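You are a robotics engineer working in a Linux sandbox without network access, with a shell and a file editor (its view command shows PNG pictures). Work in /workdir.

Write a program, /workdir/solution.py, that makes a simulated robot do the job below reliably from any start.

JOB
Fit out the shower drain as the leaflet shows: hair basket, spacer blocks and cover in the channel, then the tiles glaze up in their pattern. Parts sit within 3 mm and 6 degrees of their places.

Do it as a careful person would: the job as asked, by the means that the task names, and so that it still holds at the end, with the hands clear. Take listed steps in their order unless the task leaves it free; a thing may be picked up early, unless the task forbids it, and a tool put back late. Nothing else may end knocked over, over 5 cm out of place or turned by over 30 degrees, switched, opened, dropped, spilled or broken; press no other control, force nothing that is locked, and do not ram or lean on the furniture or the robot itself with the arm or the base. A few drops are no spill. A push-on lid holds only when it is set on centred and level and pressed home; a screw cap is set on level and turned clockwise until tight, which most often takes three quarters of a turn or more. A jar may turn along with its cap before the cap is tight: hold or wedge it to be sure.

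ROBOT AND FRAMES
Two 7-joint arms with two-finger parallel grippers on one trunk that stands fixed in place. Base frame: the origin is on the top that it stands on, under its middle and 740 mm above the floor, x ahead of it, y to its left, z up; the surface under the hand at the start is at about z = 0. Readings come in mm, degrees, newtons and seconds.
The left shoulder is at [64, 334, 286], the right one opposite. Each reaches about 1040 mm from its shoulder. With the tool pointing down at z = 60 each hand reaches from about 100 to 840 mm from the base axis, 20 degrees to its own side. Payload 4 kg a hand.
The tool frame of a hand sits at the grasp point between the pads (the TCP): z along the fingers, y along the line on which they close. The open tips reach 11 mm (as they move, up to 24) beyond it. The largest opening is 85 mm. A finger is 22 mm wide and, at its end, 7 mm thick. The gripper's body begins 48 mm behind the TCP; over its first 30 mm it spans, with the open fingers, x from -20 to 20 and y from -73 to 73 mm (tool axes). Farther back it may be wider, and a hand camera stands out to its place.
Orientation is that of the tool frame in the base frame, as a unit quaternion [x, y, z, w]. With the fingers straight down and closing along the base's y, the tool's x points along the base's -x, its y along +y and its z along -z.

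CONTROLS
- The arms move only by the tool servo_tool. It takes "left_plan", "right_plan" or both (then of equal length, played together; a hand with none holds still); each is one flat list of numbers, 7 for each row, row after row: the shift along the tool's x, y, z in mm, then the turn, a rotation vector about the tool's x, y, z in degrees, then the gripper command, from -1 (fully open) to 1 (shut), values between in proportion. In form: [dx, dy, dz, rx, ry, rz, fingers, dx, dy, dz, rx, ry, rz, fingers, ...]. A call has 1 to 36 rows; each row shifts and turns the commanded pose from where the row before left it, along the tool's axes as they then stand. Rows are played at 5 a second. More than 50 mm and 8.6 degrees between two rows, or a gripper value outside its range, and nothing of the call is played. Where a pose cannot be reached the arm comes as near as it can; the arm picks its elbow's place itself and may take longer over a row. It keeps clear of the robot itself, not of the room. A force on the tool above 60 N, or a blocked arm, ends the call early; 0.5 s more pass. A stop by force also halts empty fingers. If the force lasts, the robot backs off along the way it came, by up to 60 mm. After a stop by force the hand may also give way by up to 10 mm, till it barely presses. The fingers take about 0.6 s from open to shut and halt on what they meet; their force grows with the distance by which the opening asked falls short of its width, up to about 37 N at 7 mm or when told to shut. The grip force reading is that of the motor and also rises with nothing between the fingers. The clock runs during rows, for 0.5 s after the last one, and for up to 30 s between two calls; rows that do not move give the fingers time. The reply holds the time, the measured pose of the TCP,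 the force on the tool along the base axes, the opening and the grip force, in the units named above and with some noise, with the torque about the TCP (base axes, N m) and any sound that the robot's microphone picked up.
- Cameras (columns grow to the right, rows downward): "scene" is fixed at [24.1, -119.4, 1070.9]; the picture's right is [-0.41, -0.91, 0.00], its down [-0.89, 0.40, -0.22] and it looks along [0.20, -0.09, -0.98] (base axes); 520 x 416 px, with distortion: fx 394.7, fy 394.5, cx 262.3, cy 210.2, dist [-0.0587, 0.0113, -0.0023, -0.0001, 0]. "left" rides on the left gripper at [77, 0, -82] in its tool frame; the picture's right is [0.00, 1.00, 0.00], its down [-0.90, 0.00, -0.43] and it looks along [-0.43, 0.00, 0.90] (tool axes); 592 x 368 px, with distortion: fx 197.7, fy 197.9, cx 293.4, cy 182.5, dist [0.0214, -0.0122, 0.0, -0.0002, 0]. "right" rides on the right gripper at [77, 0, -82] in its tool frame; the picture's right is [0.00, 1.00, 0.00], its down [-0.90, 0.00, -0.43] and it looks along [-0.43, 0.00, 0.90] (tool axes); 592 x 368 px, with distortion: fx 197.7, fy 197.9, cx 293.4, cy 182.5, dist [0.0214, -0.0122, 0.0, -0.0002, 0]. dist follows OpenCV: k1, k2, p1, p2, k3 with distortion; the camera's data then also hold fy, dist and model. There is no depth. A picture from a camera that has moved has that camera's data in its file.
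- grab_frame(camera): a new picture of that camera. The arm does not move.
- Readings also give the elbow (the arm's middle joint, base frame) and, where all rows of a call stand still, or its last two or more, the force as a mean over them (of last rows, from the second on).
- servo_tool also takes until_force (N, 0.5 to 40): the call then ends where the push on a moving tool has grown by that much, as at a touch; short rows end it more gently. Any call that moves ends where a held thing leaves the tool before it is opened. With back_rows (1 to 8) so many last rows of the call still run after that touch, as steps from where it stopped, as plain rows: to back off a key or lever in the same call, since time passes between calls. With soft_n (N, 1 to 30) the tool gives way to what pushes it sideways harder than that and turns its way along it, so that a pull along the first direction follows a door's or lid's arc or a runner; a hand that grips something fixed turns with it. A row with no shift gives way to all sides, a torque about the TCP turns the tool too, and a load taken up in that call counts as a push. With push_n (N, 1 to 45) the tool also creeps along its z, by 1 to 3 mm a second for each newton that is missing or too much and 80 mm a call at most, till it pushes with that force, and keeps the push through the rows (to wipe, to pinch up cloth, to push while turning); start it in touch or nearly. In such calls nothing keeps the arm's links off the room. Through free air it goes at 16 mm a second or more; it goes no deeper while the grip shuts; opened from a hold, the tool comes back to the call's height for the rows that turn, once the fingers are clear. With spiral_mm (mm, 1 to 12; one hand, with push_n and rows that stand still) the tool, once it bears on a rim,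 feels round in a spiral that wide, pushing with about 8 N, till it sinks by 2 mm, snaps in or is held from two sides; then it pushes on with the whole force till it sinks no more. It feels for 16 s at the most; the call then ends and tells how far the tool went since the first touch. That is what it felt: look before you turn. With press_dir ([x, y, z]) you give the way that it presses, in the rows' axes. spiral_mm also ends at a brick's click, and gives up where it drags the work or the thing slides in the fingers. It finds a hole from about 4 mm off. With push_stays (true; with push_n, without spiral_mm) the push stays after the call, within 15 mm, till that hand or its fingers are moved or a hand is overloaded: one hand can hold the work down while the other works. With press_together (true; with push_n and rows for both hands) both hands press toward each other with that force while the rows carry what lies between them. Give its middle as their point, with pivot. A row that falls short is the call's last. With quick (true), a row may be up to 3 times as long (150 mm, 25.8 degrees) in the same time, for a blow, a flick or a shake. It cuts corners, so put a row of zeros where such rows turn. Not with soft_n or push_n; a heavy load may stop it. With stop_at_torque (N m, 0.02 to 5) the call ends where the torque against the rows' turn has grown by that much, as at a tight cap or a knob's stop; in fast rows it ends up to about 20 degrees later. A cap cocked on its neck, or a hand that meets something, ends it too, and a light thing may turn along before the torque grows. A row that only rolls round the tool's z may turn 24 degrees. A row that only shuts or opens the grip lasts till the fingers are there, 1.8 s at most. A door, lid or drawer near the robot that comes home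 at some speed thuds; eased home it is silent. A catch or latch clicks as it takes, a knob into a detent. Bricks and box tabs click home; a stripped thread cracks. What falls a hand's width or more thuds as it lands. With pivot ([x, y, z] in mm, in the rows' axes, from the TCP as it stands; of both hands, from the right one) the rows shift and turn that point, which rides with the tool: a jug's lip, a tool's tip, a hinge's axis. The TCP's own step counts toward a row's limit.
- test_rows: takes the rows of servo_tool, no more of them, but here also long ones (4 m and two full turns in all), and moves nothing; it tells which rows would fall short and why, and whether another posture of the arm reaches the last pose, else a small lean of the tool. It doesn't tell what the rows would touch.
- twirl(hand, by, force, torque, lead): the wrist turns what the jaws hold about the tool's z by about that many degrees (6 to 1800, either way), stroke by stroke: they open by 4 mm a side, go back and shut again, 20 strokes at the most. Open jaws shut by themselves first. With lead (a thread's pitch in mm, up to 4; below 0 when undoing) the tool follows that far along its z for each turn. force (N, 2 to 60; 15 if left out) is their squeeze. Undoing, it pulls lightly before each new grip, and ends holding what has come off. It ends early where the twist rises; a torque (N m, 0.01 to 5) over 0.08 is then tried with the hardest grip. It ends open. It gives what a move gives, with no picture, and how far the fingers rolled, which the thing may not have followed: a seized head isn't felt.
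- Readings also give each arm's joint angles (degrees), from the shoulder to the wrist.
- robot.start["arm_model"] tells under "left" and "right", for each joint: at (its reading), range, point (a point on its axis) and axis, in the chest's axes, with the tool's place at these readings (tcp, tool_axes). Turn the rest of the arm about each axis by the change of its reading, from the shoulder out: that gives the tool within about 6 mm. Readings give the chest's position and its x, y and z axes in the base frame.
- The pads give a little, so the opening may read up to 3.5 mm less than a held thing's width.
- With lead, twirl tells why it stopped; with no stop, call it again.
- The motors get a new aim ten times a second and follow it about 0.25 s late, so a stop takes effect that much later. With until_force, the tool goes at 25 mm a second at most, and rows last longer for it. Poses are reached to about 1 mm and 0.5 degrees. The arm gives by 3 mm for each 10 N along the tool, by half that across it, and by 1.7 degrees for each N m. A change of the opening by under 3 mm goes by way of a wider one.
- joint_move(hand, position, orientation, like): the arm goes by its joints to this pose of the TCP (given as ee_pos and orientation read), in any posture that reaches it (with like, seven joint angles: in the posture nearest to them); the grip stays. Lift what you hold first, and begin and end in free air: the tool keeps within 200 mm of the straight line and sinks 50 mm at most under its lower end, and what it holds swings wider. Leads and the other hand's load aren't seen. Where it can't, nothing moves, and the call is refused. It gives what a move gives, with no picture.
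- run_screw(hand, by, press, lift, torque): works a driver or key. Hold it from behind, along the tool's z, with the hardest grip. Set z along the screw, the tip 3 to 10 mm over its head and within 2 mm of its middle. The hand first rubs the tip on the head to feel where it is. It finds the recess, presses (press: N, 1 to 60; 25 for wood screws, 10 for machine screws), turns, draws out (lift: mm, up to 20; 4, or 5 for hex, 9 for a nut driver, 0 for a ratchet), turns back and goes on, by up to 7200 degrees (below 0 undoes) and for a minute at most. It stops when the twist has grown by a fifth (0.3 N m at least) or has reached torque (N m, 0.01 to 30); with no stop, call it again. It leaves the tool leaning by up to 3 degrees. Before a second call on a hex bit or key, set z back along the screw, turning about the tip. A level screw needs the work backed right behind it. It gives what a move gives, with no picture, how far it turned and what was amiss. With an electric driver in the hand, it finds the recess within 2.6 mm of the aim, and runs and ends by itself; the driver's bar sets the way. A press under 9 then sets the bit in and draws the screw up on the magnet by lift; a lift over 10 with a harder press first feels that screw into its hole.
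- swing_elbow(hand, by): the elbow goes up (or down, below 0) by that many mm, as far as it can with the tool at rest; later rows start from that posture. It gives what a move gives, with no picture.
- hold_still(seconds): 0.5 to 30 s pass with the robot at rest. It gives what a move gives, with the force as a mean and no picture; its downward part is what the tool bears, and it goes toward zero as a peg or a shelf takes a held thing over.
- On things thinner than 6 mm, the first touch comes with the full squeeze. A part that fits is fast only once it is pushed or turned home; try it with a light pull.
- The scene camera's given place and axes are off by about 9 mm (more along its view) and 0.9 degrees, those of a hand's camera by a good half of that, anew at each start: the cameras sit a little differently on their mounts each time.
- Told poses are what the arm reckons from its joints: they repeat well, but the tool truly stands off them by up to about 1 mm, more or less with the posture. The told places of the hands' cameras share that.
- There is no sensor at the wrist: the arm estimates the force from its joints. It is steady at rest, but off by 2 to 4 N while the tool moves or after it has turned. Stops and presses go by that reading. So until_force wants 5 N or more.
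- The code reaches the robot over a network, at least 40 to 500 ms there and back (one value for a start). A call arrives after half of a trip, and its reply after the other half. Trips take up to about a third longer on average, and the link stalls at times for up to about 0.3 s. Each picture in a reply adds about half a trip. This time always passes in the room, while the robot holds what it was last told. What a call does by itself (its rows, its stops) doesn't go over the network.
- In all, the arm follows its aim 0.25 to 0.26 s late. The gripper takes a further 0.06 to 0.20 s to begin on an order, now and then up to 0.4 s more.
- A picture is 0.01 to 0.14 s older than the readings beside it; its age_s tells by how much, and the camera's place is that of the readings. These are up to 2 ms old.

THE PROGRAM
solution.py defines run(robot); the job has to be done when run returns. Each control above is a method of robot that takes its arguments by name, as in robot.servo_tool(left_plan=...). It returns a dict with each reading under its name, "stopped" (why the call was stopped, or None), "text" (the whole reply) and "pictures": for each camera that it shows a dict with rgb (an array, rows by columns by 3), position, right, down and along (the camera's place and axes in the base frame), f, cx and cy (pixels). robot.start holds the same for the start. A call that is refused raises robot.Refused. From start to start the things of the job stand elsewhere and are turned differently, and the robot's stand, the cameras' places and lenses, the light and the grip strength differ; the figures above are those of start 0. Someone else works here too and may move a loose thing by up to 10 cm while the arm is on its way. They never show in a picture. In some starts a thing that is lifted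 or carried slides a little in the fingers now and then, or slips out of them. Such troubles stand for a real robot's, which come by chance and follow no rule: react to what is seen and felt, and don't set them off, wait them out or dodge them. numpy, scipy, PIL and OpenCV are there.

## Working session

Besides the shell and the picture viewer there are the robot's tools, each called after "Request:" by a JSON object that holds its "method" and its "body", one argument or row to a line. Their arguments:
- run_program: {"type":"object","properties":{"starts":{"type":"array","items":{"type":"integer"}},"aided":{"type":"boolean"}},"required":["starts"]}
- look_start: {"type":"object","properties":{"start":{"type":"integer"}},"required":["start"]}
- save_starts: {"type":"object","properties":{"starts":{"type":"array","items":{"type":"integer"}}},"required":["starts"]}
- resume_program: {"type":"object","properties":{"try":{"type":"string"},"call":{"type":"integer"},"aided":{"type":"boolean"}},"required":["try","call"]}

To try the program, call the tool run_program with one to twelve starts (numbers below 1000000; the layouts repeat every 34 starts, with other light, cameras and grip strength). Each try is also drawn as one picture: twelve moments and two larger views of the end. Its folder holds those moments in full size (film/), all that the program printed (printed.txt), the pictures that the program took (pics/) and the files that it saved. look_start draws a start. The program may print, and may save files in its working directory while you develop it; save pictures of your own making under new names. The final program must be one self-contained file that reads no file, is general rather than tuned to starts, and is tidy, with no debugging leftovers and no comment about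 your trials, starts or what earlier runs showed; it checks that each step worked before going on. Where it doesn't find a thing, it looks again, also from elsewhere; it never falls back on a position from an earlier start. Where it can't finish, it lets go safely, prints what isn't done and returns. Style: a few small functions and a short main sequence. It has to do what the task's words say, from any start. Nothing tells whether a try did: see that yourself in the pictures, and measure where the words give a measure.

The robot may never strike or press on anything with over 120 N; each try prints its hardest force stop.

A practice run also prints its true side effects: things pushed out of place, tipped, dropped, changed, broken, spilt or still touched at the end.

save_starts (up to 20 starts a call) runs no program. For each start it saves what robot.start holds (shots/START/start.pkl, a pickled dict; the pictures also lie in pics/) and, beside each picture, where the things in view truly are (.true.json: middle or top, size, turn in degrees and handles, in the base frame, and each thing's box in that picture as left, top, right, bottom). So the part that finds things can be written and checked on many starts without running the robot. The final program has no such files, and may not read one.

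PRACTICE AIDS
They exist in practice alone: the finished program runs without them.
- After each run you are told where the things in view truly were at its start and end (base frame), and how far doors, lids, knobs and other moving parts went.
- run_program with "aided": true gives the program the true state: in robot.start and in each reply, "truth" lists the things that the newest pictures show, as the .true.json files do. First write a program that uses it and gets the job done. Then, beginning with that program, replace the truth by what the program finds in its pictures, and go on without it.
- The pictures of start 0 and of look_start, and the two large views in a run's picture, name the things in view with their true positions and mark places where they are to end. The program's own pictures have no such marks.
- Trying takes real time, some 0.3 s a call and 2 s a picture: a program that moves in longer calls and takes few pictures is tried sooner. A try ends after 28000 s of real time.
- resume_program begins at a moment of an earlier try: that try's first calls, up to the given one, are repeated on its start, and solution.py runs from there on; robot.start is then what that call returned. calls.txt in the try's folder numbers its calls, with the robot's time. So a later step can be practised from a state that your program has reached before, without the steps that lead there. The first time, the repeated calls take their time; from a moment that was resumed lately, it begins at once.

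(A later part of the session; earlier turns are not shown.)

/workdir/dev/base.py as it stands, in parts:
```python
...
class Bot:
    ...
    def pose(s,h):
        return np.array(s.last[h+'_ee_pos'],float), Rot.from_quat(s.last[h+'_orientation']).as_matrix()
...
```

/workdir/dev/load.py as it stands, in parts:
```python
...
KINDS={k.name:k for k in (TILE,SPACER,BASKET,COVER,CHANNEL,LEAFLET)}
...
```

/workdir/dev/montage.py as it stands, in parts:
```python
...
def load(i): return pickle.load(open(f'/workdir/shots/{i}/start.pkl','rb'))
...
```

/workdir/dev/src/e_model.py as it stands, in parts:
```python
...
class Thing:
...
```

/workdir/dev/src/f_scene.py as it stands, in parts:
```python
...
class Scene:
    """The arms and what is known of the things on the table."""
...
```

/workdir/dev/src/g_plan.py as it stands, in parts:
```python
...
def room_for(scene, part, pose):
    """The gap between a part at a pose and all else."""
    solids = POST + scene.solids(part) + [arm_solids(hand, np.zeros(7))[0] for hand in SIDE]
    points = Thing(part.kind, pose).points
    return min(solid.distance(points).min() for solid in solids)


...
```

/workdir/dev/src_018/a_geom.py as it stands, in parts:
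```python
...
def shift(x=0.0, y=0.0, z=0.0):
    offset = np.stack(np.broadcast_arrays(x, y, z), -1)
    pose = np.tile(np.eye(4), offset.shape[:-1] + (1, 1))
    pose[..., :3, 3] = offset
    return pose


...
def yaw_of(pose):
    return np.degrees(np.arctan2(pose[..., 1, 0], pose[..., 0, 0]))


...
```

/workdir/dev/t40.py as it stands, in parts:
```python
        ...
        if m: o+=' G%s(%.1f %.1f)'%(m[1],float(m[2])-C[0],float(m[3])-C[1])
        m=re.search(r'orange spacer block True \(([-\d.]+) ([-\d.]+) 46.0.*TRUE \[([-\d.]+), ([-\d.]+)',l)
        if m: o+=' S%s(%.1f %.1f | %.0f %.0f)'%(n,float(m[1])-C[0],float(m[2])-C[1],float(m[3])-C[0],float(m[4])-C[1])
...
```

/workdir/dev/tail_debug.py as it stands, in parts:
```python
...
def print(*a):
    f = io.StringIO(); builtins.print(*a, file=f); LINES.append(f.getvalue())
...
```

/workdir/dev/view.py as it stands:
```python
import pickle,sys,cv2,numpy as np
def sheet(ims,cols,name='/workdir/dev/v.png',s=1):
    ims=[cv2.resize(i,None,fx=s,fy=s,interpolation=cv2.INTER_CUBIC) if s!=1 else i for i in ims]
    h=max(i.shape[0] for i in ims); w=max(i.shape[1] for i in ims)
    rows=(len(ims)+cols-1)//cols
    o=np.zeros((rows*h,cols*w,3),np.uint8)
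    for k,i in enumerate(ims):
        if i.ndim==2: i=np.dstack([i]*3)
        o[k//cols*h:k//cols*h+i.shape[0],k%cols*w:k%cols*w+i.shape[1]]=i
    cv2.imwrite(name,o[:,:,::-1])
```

```bash
cd /workdir; for s in 2001 2004 2013 2018; do echo == $s; grep -E 'DROP|TROUBLE|FOUND|turn over|CONFIRM.*False|set down.*doubt [1-9]|drag' runs/019_start$s/dbg.txt | sed 's/  */ /g; s/orange spacer block/spacer/' | cut -c1-150; done
```

```text
== 2001
 212.7 PLAN spacer (156.6 -390.6 0.0 | 67.0) -> (176.6 -425.2 0.0 | 67.0) left tilt -12 lean 24 cost 11.8 0 drag doubt 0
 358.1 DROP spacer [110. 15.]
 358.1 TROUBLE the spacer did not go into its place
 442.9 FOUND spacer (290.5 -503.2 46.4 | 71.8) [-0. 0.01 1. ] TRUE [291.0, -503.0, 53.0] -18.0 tilt 0
 798.7 DROP green tile [ 49. -51.]
 798.7 TROUBLE the green tile did not go into its place
 876.2 FOUND green tile (140.9 -480.5 0.0 | -26.3) [0. 0. 1.] UPTURNED TRUE [141.0, -480.0, 6.0] -26.0 tilt 180
 876.2 PLAN green tile (140.9 -480.5 0.0 | -26.3) -> (340.0 -60.0 0.0 | 135.0) left tilt -24 lean 24 cost 6.9 45 set down doubt 1
 930.1 PLAN green tile (339.7 -60.6 0.0 | 135.1) -> (339.7 -60.6 0.0 | 135.1) right tilt -45 lean 45 cost 1.5 45 turn over doubt 1
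1096.7 FOUND green tile (339.6 -61.0 0.0 | -45.1) [0. 0. 1.] TRUE [341.0, -62.0, 6.0] 45.0 tilt 0
1176.3 DROP white tile [-71. -52.]
1176.3 TROUBLE the white tile did not go into its place
1261.7 FOUND white tile (128.7 -303.8 0.0 | -18.8) [0. 0. 1.] UPTURNED TRUE [129.0, -305.0, 6.0] 161.0 tilt 180
1261.7 PLAN white tile (128.7 -303.8 0.0 | -18.8) -> (128.7 -153.8 0.0 | -18.8) right tilt -22 lean 48 cost 17.9 0 drag doubt 1
1301.7 PLAN white tile (129.7 -155.3 0.0 | -20.5) -> (300.0 40.0 0.0 | 135.0) left tilt 0 lean 0 cost 5.1 45 set down doubt 1
1331.6 TROUBLE the fingers do not get round the white tile
1421.9 FOUND white tile (128.8 -154.3 0.0 | -20.7) [0. 0. 1.] UPTURNED TRUE [129.0, -155.0, 6.0] 160.0 tilt 180
1421.9 PLAN white tile (128.8 -154.3 0.0 | -20.7) -> (410.0 -10.0 0.0 | 180.0) left tilt -10 lean 10 cost 6.0 45 set down doubt 2
1446.7 TROUBLE the fingers do not get round the white tile
1537.3 FOUND white tile (129.0 -154.4 0.0 | -20.7) [0. 0. 1.] UPTURNED TRUE [129.0, -155.0, 6.0] 160.0 tilt 180
1537.3 PLAN white tile (129.0 -154.4 0.0 | -20.7) -> (340.0 -60.0 0.0 | 90.0) left tilt 0 lean 0 cost 5.2 45 set down doubt 3
1554.1 TROUBLE the fingers do not get round the white tile
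1645.3 FOUND white tile (128.8 -154.4 0.0 | -20.7) [0. 0. 1.] UPTURNED TRUE [129.0, -155.0, 6.0] 160.0 tilt 180
1645.3 PLAN white tile (128.8 -154.4 0.0 | -20.7) -> (330.0 -40.0 0.0 | 180.0) left tilt 17 lean 17 cost 7.2 45 set down doubt 4
1667.4 TROUBLE the fingers do not get round the white tile
1756.5 FOUND white tile (128.9 -154.5 0.0 | -20.6) [0. 0. 1.] UPTURNED TRUE [129.0, -155.0, 6.0] 160.0 tilt 180
1756.5 PLAN white tile (128.9 -154.5 0.0 | -20.6) -> (300.0 40.0 0.0 | 90.0) left tilt 10 lean 10 cost 5.5 45 set down doubt 5
1773.1 TROUBLE the fingers do not get round the white tile
1863.9 FOUND white tile (128.9 -154.3 0.0 | -20.7) [0. 0. 1.] UPTURNED TRUE [129.0, -155.0, 6.0] 160.0 tilt 180
1863.9 PLAN white tile (128.9 -154.3 0.0 | -20.7) -> (280.0 -70.0 0.0 | 135.0) left tilt 10 lean 10 cost 5.6 45 set down doubt 6
1886.8 TROUBLE the fingers do not get round the white tile
1976.7 FOUND white tile (128.8 -154.3 0.0 | -20.6) [0. 0. 1.] UPTURNED TRUE [129.0, -155.0, 6.0] 160.0 tilt 180
1976.7 PLAN white tile (128.8 -154.3 0.0 | -20.6) -> (330.0 -40.0 0.0 | 135.0) left tilt -10 lean 10 cost 5.6 45 set down doubt 7
2000.9 TROUBLE the fingers do not get round the white tile
2091.5 FOUND white tile (128.9 -154.3 0.0 | -20.7) [0. 0. 1.] UPTURNED TRUE [129.0, -155.0, 6.0] 160.0 tilt 180
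2091.5 PLAN white tile (128.9 -154.3 0.0 | -20.7) -> (300.0 40.0 0.0 | 135.0) left tilt 10 lean 10 cost 6.2 45 set down doubt 8
2108.4 TROUBLE the fingers do not get round the white tile
2199.4 FOUND white tile (128.8 -154.4 0.0 | -20.7) [0. 0. 1.] UPTURNED TRUE [129.0, -155.0, 6.0] 160.0 tilt 180
2199.4 PLAN white tile (128.8 -154.4 0.0 | -20.7) -> (380.0 -50.0 0.0 | 135.0) left tilt 10 lean 10 cost 6.5 45 set down doubt 9
2216.4 TROUBLE the fingers do not get round the white tile
2307.5 FOUND white tile (128.8 -154.3 0.0 | -20.6) [0. 0. 1.] UPTURNED TRUE [129.0, -155.0, 6.0] 160.0 tilt 180
2307.5 PLAN white tile (128.8 -154.3 0.0 | -20.6) -> (300.0 40.0 0.0 | 135.0) left tilt 17 lean 17 cost 6.0 45 set down doubt 10
2330.9 TROUBLE the fingers do not get round the white tile
2420.7 FOUND white tile (128.9 -154.3 0.0 | -20.7) [0. 0. 1.] UPTURNED TRUE [129.0, -155.0, 6.0] 160.0 tilt 180
2420.7 PLAN white tile (128.9 -154.3 0.0 | -20.7) -> (330.0 -40.0 0.0 | 135.0) left tilt -10 lean 10 cost 5.9 45 set down doubt 11
2445.2 TROUBLE the fingers do not get round the white tile
2536.3 FOUND white tile (128.8 -154.3 0.0 | -20.6) [0. 0. 1.] UPTURNED TRUE [129.0, -155.0, 6.0] 160.0 tilt 180
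2536.3 PLAN white tile (128.8 -154.3 0.0 | -20.6) -> (420.0 -180.0 0.0 | 90.0) left tilt 10 lean 10 cost 5.7 45 set down doubt 12
2559.5 TROUBLE the fingers do not get round the white tile
2648.7 FOUND white tile (128.7 -154.5 0.0 | -20.6) [0. 0. 1.] UPTURNED TRUE [129.0, -155.0, 6.0] 160.0 tilt 180
2648.7 PLAN white tile (128.7 -154.5 0.0 | -20.6) -> (300.0 40.0 0.0 | 90.0) left tilt -10 lean 10 cost 6.0 45 set down doubt 13
2665.8 TROUBLE the fingers do not get round the white tile
2757.2 FOUND white tile (128.8 -154.5 0.0 | -20.7) [0. 0. 1.] UPTURNED TRUE [129.0, -155.0, 6.0] 160.0 tilt 180
2757.2 PLAN white tile (128.8 -154.5 0.0 | -20.7) -> (420.0 -180.0 0.0 | 90.0) left tilt 10 lean 10 cost 6.8 45 set down doubt 14
2823.8 PLAN white tile (421.1 -182.8 0.0 | 89.4) -> (421.1 -182.8 0.0 | -90.6) right tilt -45 lean 45 cost 3.6 45 turn over doubt 14
2986.2 FOUND white tile (420.7 -183.7 0.0 | -0.0) [0. 0. 1.] TRUE [421.0, -184.0, 6.0] 0.0 tilt 0
3142.4 TROUBLE the white tile did not go into its place
3236.5 FOUND white tile (202.4 -152.5 0.0 | 42.5) [0. 0. 1.] TRUE [203.0, -153.0, 6.0] 133.0 tilt 0
3375.1 DROP blue tile [-143. 35.]
3375.1 TROUBLE the blue tile did not go into its place
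3464.0 FOUND blue tile (154.5 -115.0 0.0 | -20.5) [0. 0. 1.] TRUE [155.0, -116.0, 6.0] 69.0 tilt 0
3565.9 TROUBLE the blue tile is not where it was
3722.4 FOUND blue tile (416.5 -212.0 0.0 | 41.1) [0. 0. 1.] UPTURNED TRUE [417.0, -213.0, 6.0] -139.0 tilt 180
3722.4 PLAN blue tile (416.5 -212.0 0.0 | 41.1) -> (416.5 -212.0 0.0 | -48.9) right tilt -45 lean 45 cost 2.8 45 turn over doubt 1
3886.2 FOUND blue tile (417.0 -212.2 0.0 | 41.0) [0. 0. 1.] TRUE [417.0, -213.0, 6.0] -139.0 tilt 0
3967.6 DROP blue tile [123. 50.]
3967.6 TROUBLE the blue tile did not go into its place
4047.9 FOUND blue tile (375.8 -510.3 0.0 | -6.5) [0. 0. 1.] UPTURNED TRUE [376.0, -510.0, 6.0] -97.0 tilt 180
4047.9 PLAN blue tile (375.8 -510.3 0.0 | -6.5) -> (300.0 40.0 0.0 | -135.0) right tilt 10 lean 10 cost 6.5 45 set down doubt 2
4090.2 PLAN blue tile (300.4 40.1 -0.0 | -134.9) -> (300.4 40.1 -0.0 | -44.9) right tilt -45 lean 45 cost 1.2 45 turn over doubt 2
4238.8 FOUND blue tile (301.5 40.2 0.0 | -46.1) [0. 0. 1.] TRUE [301.0, 40.0, 6.0] 134.0 tilt 0
== 2004
 250.7 DROP spacer [ 91. -22.]
 250.7 TROUBLE the spacer did not go into its place
 335.4 FOUND spacer (296.2 -499.0 46.2 | -66.5) [ 0.01 -0. 1. ] TRUE [297.0, -499.0, 53.0] -156.0 tilt 0
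 427.9 TROUBLE the spacer is not where it was
 514.3 FOUND spacer (131.2 -155.5 0.0 | -3.6) [0. 0. 1.] TRUE [132.0, -155.0, 7.0] 86.0 tilt 0
 544.0 DROP spacer [-118. -16.]
 544.0 TROUBLE the spacer did not go into its place
 629.0 FOUND spacer (311.8 -248.7 56.9 | 16.1) [ 0.35 -0.07 0.93] TRUE [310.0, -249.0, 64.0] 104.0 tilt 21
 629.0 PLAN spacer (311.8 -248.7 56.9 | 16.1) -> (220.0 -60.0 0.0 | -45.0) left tilt 17 lean 17 cost 10.2 58 set down doubt 2
 950.2 PLAN green tile (205.9 -434.8 0.0 | 34.4) -> (185.9 -400.2 0.0 | 34.4) left tilt -14 lean 16 cost 9.3 0 drag doubt 0
 998.9 DROP green tile [ 39. -29.]
 998.9 TROUBLE the green tile did not go into its place
1099.7 FOUND green tile (185.2 -380.5 0.0 | -35.2) [0. 0. 1.] UPTURNED TRUE [186.0, -381.0, 6.0] 145.0 tilt 180
1099.7 PLAN green tile (185.2 -380.5 0.0 | -35.2) -> (280.0 -90.0 0.0 | 135.0) left tilt -10 lean 10 cost 6.5 45 set down doubt 1
1152.5 PLAN green tile (279.6 -89.9 0.0 | 134.8) -> (279.6 -89.9 0.0 | -45.2) right tilt -45 lean 45 cost 1.9 45 turn over doubt 1
1330.4 v101 CONFIRM green tile (298.4 -373.4 76.9 | -0.2) False
1381.0 FOUND green tile (279.7 -90.7 0.0 | -45.3) [0. 0. 1.] TRUE [280.0, -90.0, 6.0] -135.0 tilt 0
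1511.5 DROP white tile [ 75. -55.]
1511.5 TROUBLE the white tile did not go into its place
1591.9 FOUND white tile (170.0 -452.9 0.0 | -44.0) [0. 0. 1.] UPTURNED TRUE [171.0, -453.0, 6.0] -44.0 tilt 180
1591.9 PLAN white tile (170.0 -452.9 0.0 | -44.0) -> (260.0 -10.0 0.0 | -135.0) right tilt 17 lean 17 cost 7.6 45 set down doubt 1
1635.0 PLAN white tile (259.3 -10.1 0.0 | -134.2) -> (259.3 -10.1 0.0 | 45.8) left tilt -45 lean 45 cost 1.7 45 turn over doubt 1
1798.1 FOUND white tile (259.2 -9.1 0.0 | -45.6) [0. 0. 1.] TRUE [260.0, -9.0, 6.0] -135.0 tilt 0
== 2013
 252.4 DROP spacer [102. -37.]
 252.4 TROUBLE the spacer did not go into its place
 329.6 FOUND spacer (258.9 -483.4 62.4 | -14.2) [-0.01 0.01 1. ] TRUE [260.0, -484.0, 70.0] -104.0 tilt 0
 529.8 TROUBLE the cover did not go into its place
 624.2 FOUND cover (416.4 -355.4 0.0 | 85.1) [0. 0. 1.] TRUE [417.0, -355.0, 4.0] -95.0 tilt 0
 834.2 DROP green tile [-18. 50.]
 834.2 TROUBLE the green tile did not go into its place
 922.3 FOUND green tile (418.4 -422.4 0.0 | -3.5) [0. 0. 1.] UPTURNED TRUE [419.0, -422.0, 6.0] 176.0 tilt 180
 922.3 PLAN green tile (418.4 -422.4 0.0 | -3.5) -> (418.4 -422.4 0.0 | -93.5) right tilt -45 lean 45 cost 1.6 45 turn over doubt 1
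1075.2 FOUND green tile (417.9 -421.9 0.0 | -4.0) [0. 0. 1.] TRUE [419.0, -422.0, 6.0] 176.0 tilt 0
1258.5 TROUBLE the white tile did not go into its place
1348.9 FOUND white tile (304.0 -134.3 0.0 | -16.3) [0. 0. 1.] TRUE [304.0, -134.0, 6.0] -106.0 tilt 0
1428.8 DROP white tile [ 61. -58.]
1428.8 TROUBLE the white tile did not go into its place
1515.2 FOUND white tile (171.1 -439.9 0.0 | -9.2) [0. 0. 1.] UPTURNED TRUE [172.0, -440.0, 6.0] -99.0 tilt 180
1515.2 PLAN white tile (171.1 -439.9 0.0 | -9.2) -> (280.0 -100.0 0.0 | 90.0) left tilt -24 lean 24 cost 6.8 45 set down doubt 1
1570.5 PLAN white tile (280.1 -99.9 -0.0 | 90.1) -> (280.1 -99.9 -0.0 | -179.9) left tilt -45 lean 45 cost 1.5 45 turn over doubt 1
1747.4 FOUND white tile (280.4 -101.0 0.0 | 0.4) [0. 0. 1.] TRUE [281.0, -101.0, 6.0] -90.0 tilt 0
2024.5 TROUBLE the blue tile is not where it was
2109.0 FOUND blue tile (290.9 60.7 0.0 | 6.4) [0. 0. 1.] TRUE [290.0, 62.0, 6.0] -84.0 tilt 0
== 2018
 255.0 DROP spacer [100. -49.]
 255.0 TROUBLE the spacer did not go into its place
 333.7 FOUND spacer (79.2 -612.8 0.0 | 20.2) [0. 0. 1.] TRUE [79.0, -613.0, 7.0] 110.0 tilt 0
 884.1 TROUBLE the blue tile is not where it was
 973.7 FOUND blue tile (294.7 -224.2 0.0 | -0.2) [0. 0. 1.] TRUE [294.0, -224.0, 6.0] -91.0 tilt 0
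```

```bash
cd /workdir; awk '$1>1530 && $1<1560' runs/019_start2001/dbg.txt | sed 's/  */ /g' | cut -c1-200; echo; awk '$1>2756 && $1<2800' runs/019_start2001/dbg.txt | sed 's/  */ /g' | cut -c1-200 | head -14; echo;  awk '$1>3463 && $1<3725' runs/019_start2001/dbg.txt | grep -v '^ *[0-9.]*     [lr] ' | sed 's/  */ /g' | cut -c1-200
```

```text
1537.3 v116 CONFIRM white tile (129.0 -154.3 0.5 | -20.7) True
1537.3 FOUND white tile (129.0 -154.4 0.0 | -20.7) [0. 0. 1.] UPTURNED TRUE [129.0, -155.0, 6.0] 160.0 tilt 180
1537.3 PLAN white tile (129.0 -154.4 0.0 | -20.7) -> (340.0 -60.0 0.0 | 90.0) left tilt 0 lean 0 cost 5.2 45 set down doubt 3
1542.3 l ok [ 158.9 -154.4 150.8] miss [ 0.04 -0.06 -0.38] op 55.1 F [ 1.4 -2.3 1.3] 
1547.2 v117 l white tile True (129.1 -154.1 0.0 | -20.6) d [0.07 0.3 0.05] [0.89 0.86 0.94 0.89 nan] TRUE [129.0, -155.0, 6.0] 160.0 tilt 180
1551.2 l ok [ 129. -154.2 46.6] miss [-0.03 -0.19 -0.66] op 55.1 F [ 1.5 -1.3 1.5] G
1551.2 v118 l white tile True (129.1 -154.3 0.0 | -20.6) d [ 0.01 -0.18 -0. ] [0.89 0.89 0.72 0.71 nan] TRUE [129.0, -155.0, 6.0] 160.0 tilt 180
1552.5 l ok [ 129. -154.1 34.3] miss [-0.1 0.05 -0.35] op 55.1 F [-2.5 -0.5 -0.3] G
1554.1 l NO [ 128.3 -154.2 31.1] miss [-0.84 0.12 5.66] op 55.1 F [ 1. -0.2 1.3] stopped in row 4 (left hand): the force on the tool changed by as much as was asked; the c G
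1554.1 TROUBLE the fingers do not get round the white tile
1556.1 l ok [ 129.2 -154. 126.6] miss [0.9 0.2 0.46] op 55.1 F [ 1. 0.4 -0.3] 

2757.2 v204 CONFIRM white tile (128.8 -154.3 0.0 | -20.8) True
2757.2 FOUND white tile (128.8 -154.5 0.0 | -20.7) [0. 0. 1.] UPTURNED TRUE [129.0, -155.0, 6.0] 160.0 tilt 180
2757.2 PLAN white tile (128.8 -154.5 0.0 | -20.7) -> (420.0 -180.0 0.0 | 90.0) left tilt 10 lean 10 cost 6.8 45 set down doubt 14
2762.0 l ok [ 159. -154.3 150.7] miss [ 0.17 -0.03 0. ] op 55.1 F [ 0.4 -0.5 -1.5] 
2778.0 v205 l white tile True (129.1 -154.4 0.0 | -110.3) d [-0.22 0.24 0.39] [0.86 0.89 0.56 0.89 nan] TRUE [129.0, -155.0, 6.0] 160.0 tilt 180
2782.0 l ok [ 128.8 -152.5 48.4] miss [-0.96 0.54 -0.35] op 55.1 F [ 0.4 0.4 -1. ] G
2782.0 v206 l white tile True (129.0 -155.1 0.0 | -110.6) d [ 0.71 0.12 -0.36] [0.86 0.57 0.54 0.93 nan] TRUE [129.0, -155.0, 6.0] 160.0 tilt 180
2783.4 l ok [ 129.5 -153.3 36.1] miss [-0.61 0.89 0.08] op 55.1 F [-0.7 0.1 1.1] G
2784.8 l ok [ 130. -153.8 26.4] miss [ 0.13 0.63 -0.32] op 55.1 F [ 0.6 0.1 -1.2] G
2786.1 l ok [ 129.7 -154. 26.6] miss [-0.17 0.43 -0.12] op 44.9 F [ 0.4 -0.9 -1.9] 
2788.5 l ok [ 129.3 -153.3 126.2] miss [-0.4 0.7 -0.4] op 44.9 F [ 0.6 0.1 -2. ] 
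2798.8 v207 held white tile (419.2 -180.0 99.4 | 89.8) dx [-0.44 0. 0. ] TRUE [420.0, -181.0, 105.0] 0.0 tilt 180

3464.0 v248 CONFIRM blue tile (154.9 -115.3 0.0 | -20.5) True
3464.0 FOUND blue tile (154.5 -115.0 0.0 | -20.5) [0. 0. 1.] TRUE [155.0, -116.0, 6.0] 69.0 tilt 0
3464.0 PLAN blue tile (154.5 -115.0 0.0 | -20.5) -> (295.2 -259.8 64.0 | 90.1) left tilt 0 lean 0 cost 1.8 45 seat doubt 1
3478.0 v249 l blue tile True (154.0 -114.9 0.0 | 158.9) d [ 0.54 0.03 -0.62] [0.93 0.93 0.9 0.93 nan] TRUE [155.0, -116.0, 6.0] 69.0 tilt 0
3482.1 v250 l blue tile True (154.6 -114.4 0.0 | 159.3) d [-0.35 -0.63 0.48] [0.93 0.68 0.92 0.93 nan] TRUE [155.0, -116.0, 6.0] 69.0 tilt 0
3494.3 v251 held blue tile (294.6 -259.5 99.6 | 90.2) dx [-0.21 -0. 0. ] TRUE [295.0, -260.0, 102.0] 0.0 tilt 0
3510.7 TRY 1 l blue tile up 3.3 gauge [-0.32 0.25 -0.06]
3526.2 TRY 2 l blue tile up 7.2 gauge [ 1.59 0.38 -0.06]
3544.0 TRY 3 l blue tile up 3.6 gauge [-0.38 -0.65 0.1 ]
3547.7 v252 l blue tile True (295.6 -259.5 64.0 | 90.1) d [ 0.73 0.21 -0.09] [0.93 0.61 0.89 0.86 nan] TRUE [297.0, -260.0, 70.0] 0.0 tilt 0
3548.7 SEAT blue tile True [ 0.35 -0.44 0. ] yaw 0.0 tip 0.0
3548.7 PLAN blue tile (128.7 -252.4 0.0 | -25.6) -> (330.0 -40.0 0.0 | 135.0) left tilt 17 lean 17 cost 6.9 45 set down doubt 0
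3565.9 v253 l blue tile False (128.7 -252.4 0.0 | -115.6) d [-0. 0. 0.] [0.14 0.14 0.08 0.14 nan] TRUE [297.0, -260.0, 70.0] 0.0 tilt 0
3565.9 TROUBLE the blue tile is not where it was
3722.4 v270 CONFIRM blue tile (416.4 -212.0 0.0 | 41.1) True
3722.4 FOUND blue tile (416.5 -212.0 0.0 | 41.1) [0. 0. 1.] UPTURNED TRUE [417.0, -213.0, 6.0] -139.0 tilt 180
3722.4 PLAN blue tile (416.5 -212.0 0.0 | 41.1) -> (416.5 -212.0 0.0 | -48.9) right tilt -45 lean 45 cost 2.8 45 turn over doubt 1
```

```bash
cd /workdir; cat > /tmp/t.py <<'EOF'
exec(open('/workdir/dev/load.py').read())
log=pickle.load(open('/workdir/runs/019_start2001/full.pkl','rb'))
e=[e for e in log if 1262<e['shared']['t']<1300][0]
sc=Scene.__new__(Scene); sc.things=[Thing(KINDS[k],p,c) for k,c,p in e['things']]
for t in sc.things: print(t.name,t.pose[:3,3],yaw_of(t.pose))
part=[t for t in sc.things if t.colour=='white' and t.pose[1,3]<-290][0]
for L in (0,20,40,60,90,120,150): print(L,room_for(sc,part,shift(y=L)@part.pose))
for e in log:
    if 1100<e['shared']['t']<1340: print(round(e['shared']['t']),[(t['name'][:5],t['centre']) for t in e['truth'] or [] if 'mosaic' in t['name'] and t['centre'][0]<180])
EOF
python3 /tmp/t.py
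```

```text
leaflet [ 496.44 -343.75    0.  ] 0.157521632204446
leaflet [492.87 235.94   0.  ] 0.33608662420840657
channel [ 295.1  -382.93    0.  ] -90.04970169996892
cover [ 295.35 -382.46   60.  ] 89.9382834145936
hair basket [ 295.03 -386.27   12.  ] -90.22206086075664
orange spacer block [ 293.11 -273.32   46.  ] -179.65035879616855
green tile [ 295.3  -358.34   64.  ] 90.34594429432026
white tile [ 200.25 -161.71    0.  ] -39.700528088116414
blue tile [510.8  -56.46   0.  ] -5.413769673399372
blue tile [ 128.74 -252.37    0.  ] -25.647361790260074
orange spacer block [ 295.26 -492.64   46.  ] 179.91595865302276
green tile [ 295.2 -407.    64. ] -90.85538151564855
white tile [ 128.67 -303.85    0.  ] -18.797791226506046
0 -5.0923858731099685
20 -5.499999999999999
40 -5.499999999999999
60 -5.499999999999999
90 -5.499999999999999
120 12.460641445661311
150 18.933135254661817
1110 [('blue ', [129.0, -253.0, 6.0])]
1114 [('blue ', [129.0, -253.0, 6.0])]
1132 [('blue ', [129.0, -253.0, 6.0])]
1143 [('blue ', [129.0, -253.0, 6.0])]
1160 [('blue ', [129.0, -253.0, 6.0])]
1164 [('blue ', [129.0, -253.0, 6.0])]
1183 [('blue ', [129.0, -253.0, 6.0]), ('white', [129.0, -305.0, 6.0])]
1198 [('blue ', [129.0, -253.0, 6.0]), ('white', [129.0, -305.0, 6.0])]
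1208 [('blue ', [129.0, -253.0, 6.0]), ('white', [129.0, -305.0, 6.0])]
1231 [('blue ', [129.0, -253.0, 6.0]), ('white', [129.0, -305.0, 6.0])]
1246 [('blue ', [129.0, -253.0, 6.0]), ('white', [129.0, -305.0, 6.0])]
1262 [('blue ', [129.0, -253.0, 6.0]), ('white', [129.0, -305.0, 6.0])]
1281 [('blue ', [129.0, -253.0, 6.0]), ('white', [129.0, -305.0, 6.0])]
1287 [('blue ', [129.0, -253.0, 6.0]), ('white', [129.0, -305.0, 6.0])]
1301 [('blue ', [155.0, -117.0, 6.0]), ('white', [129.0, -155.0, 6.0])]
1325 [('blue ', [155.0, -117.0, 6.0]), ('white', [129.0, -155.0, 6.0])]
1329 [('blue ', [155.0, -117.0, 6.0]), ('white', [129.0, -155.0, 6.0])]
```

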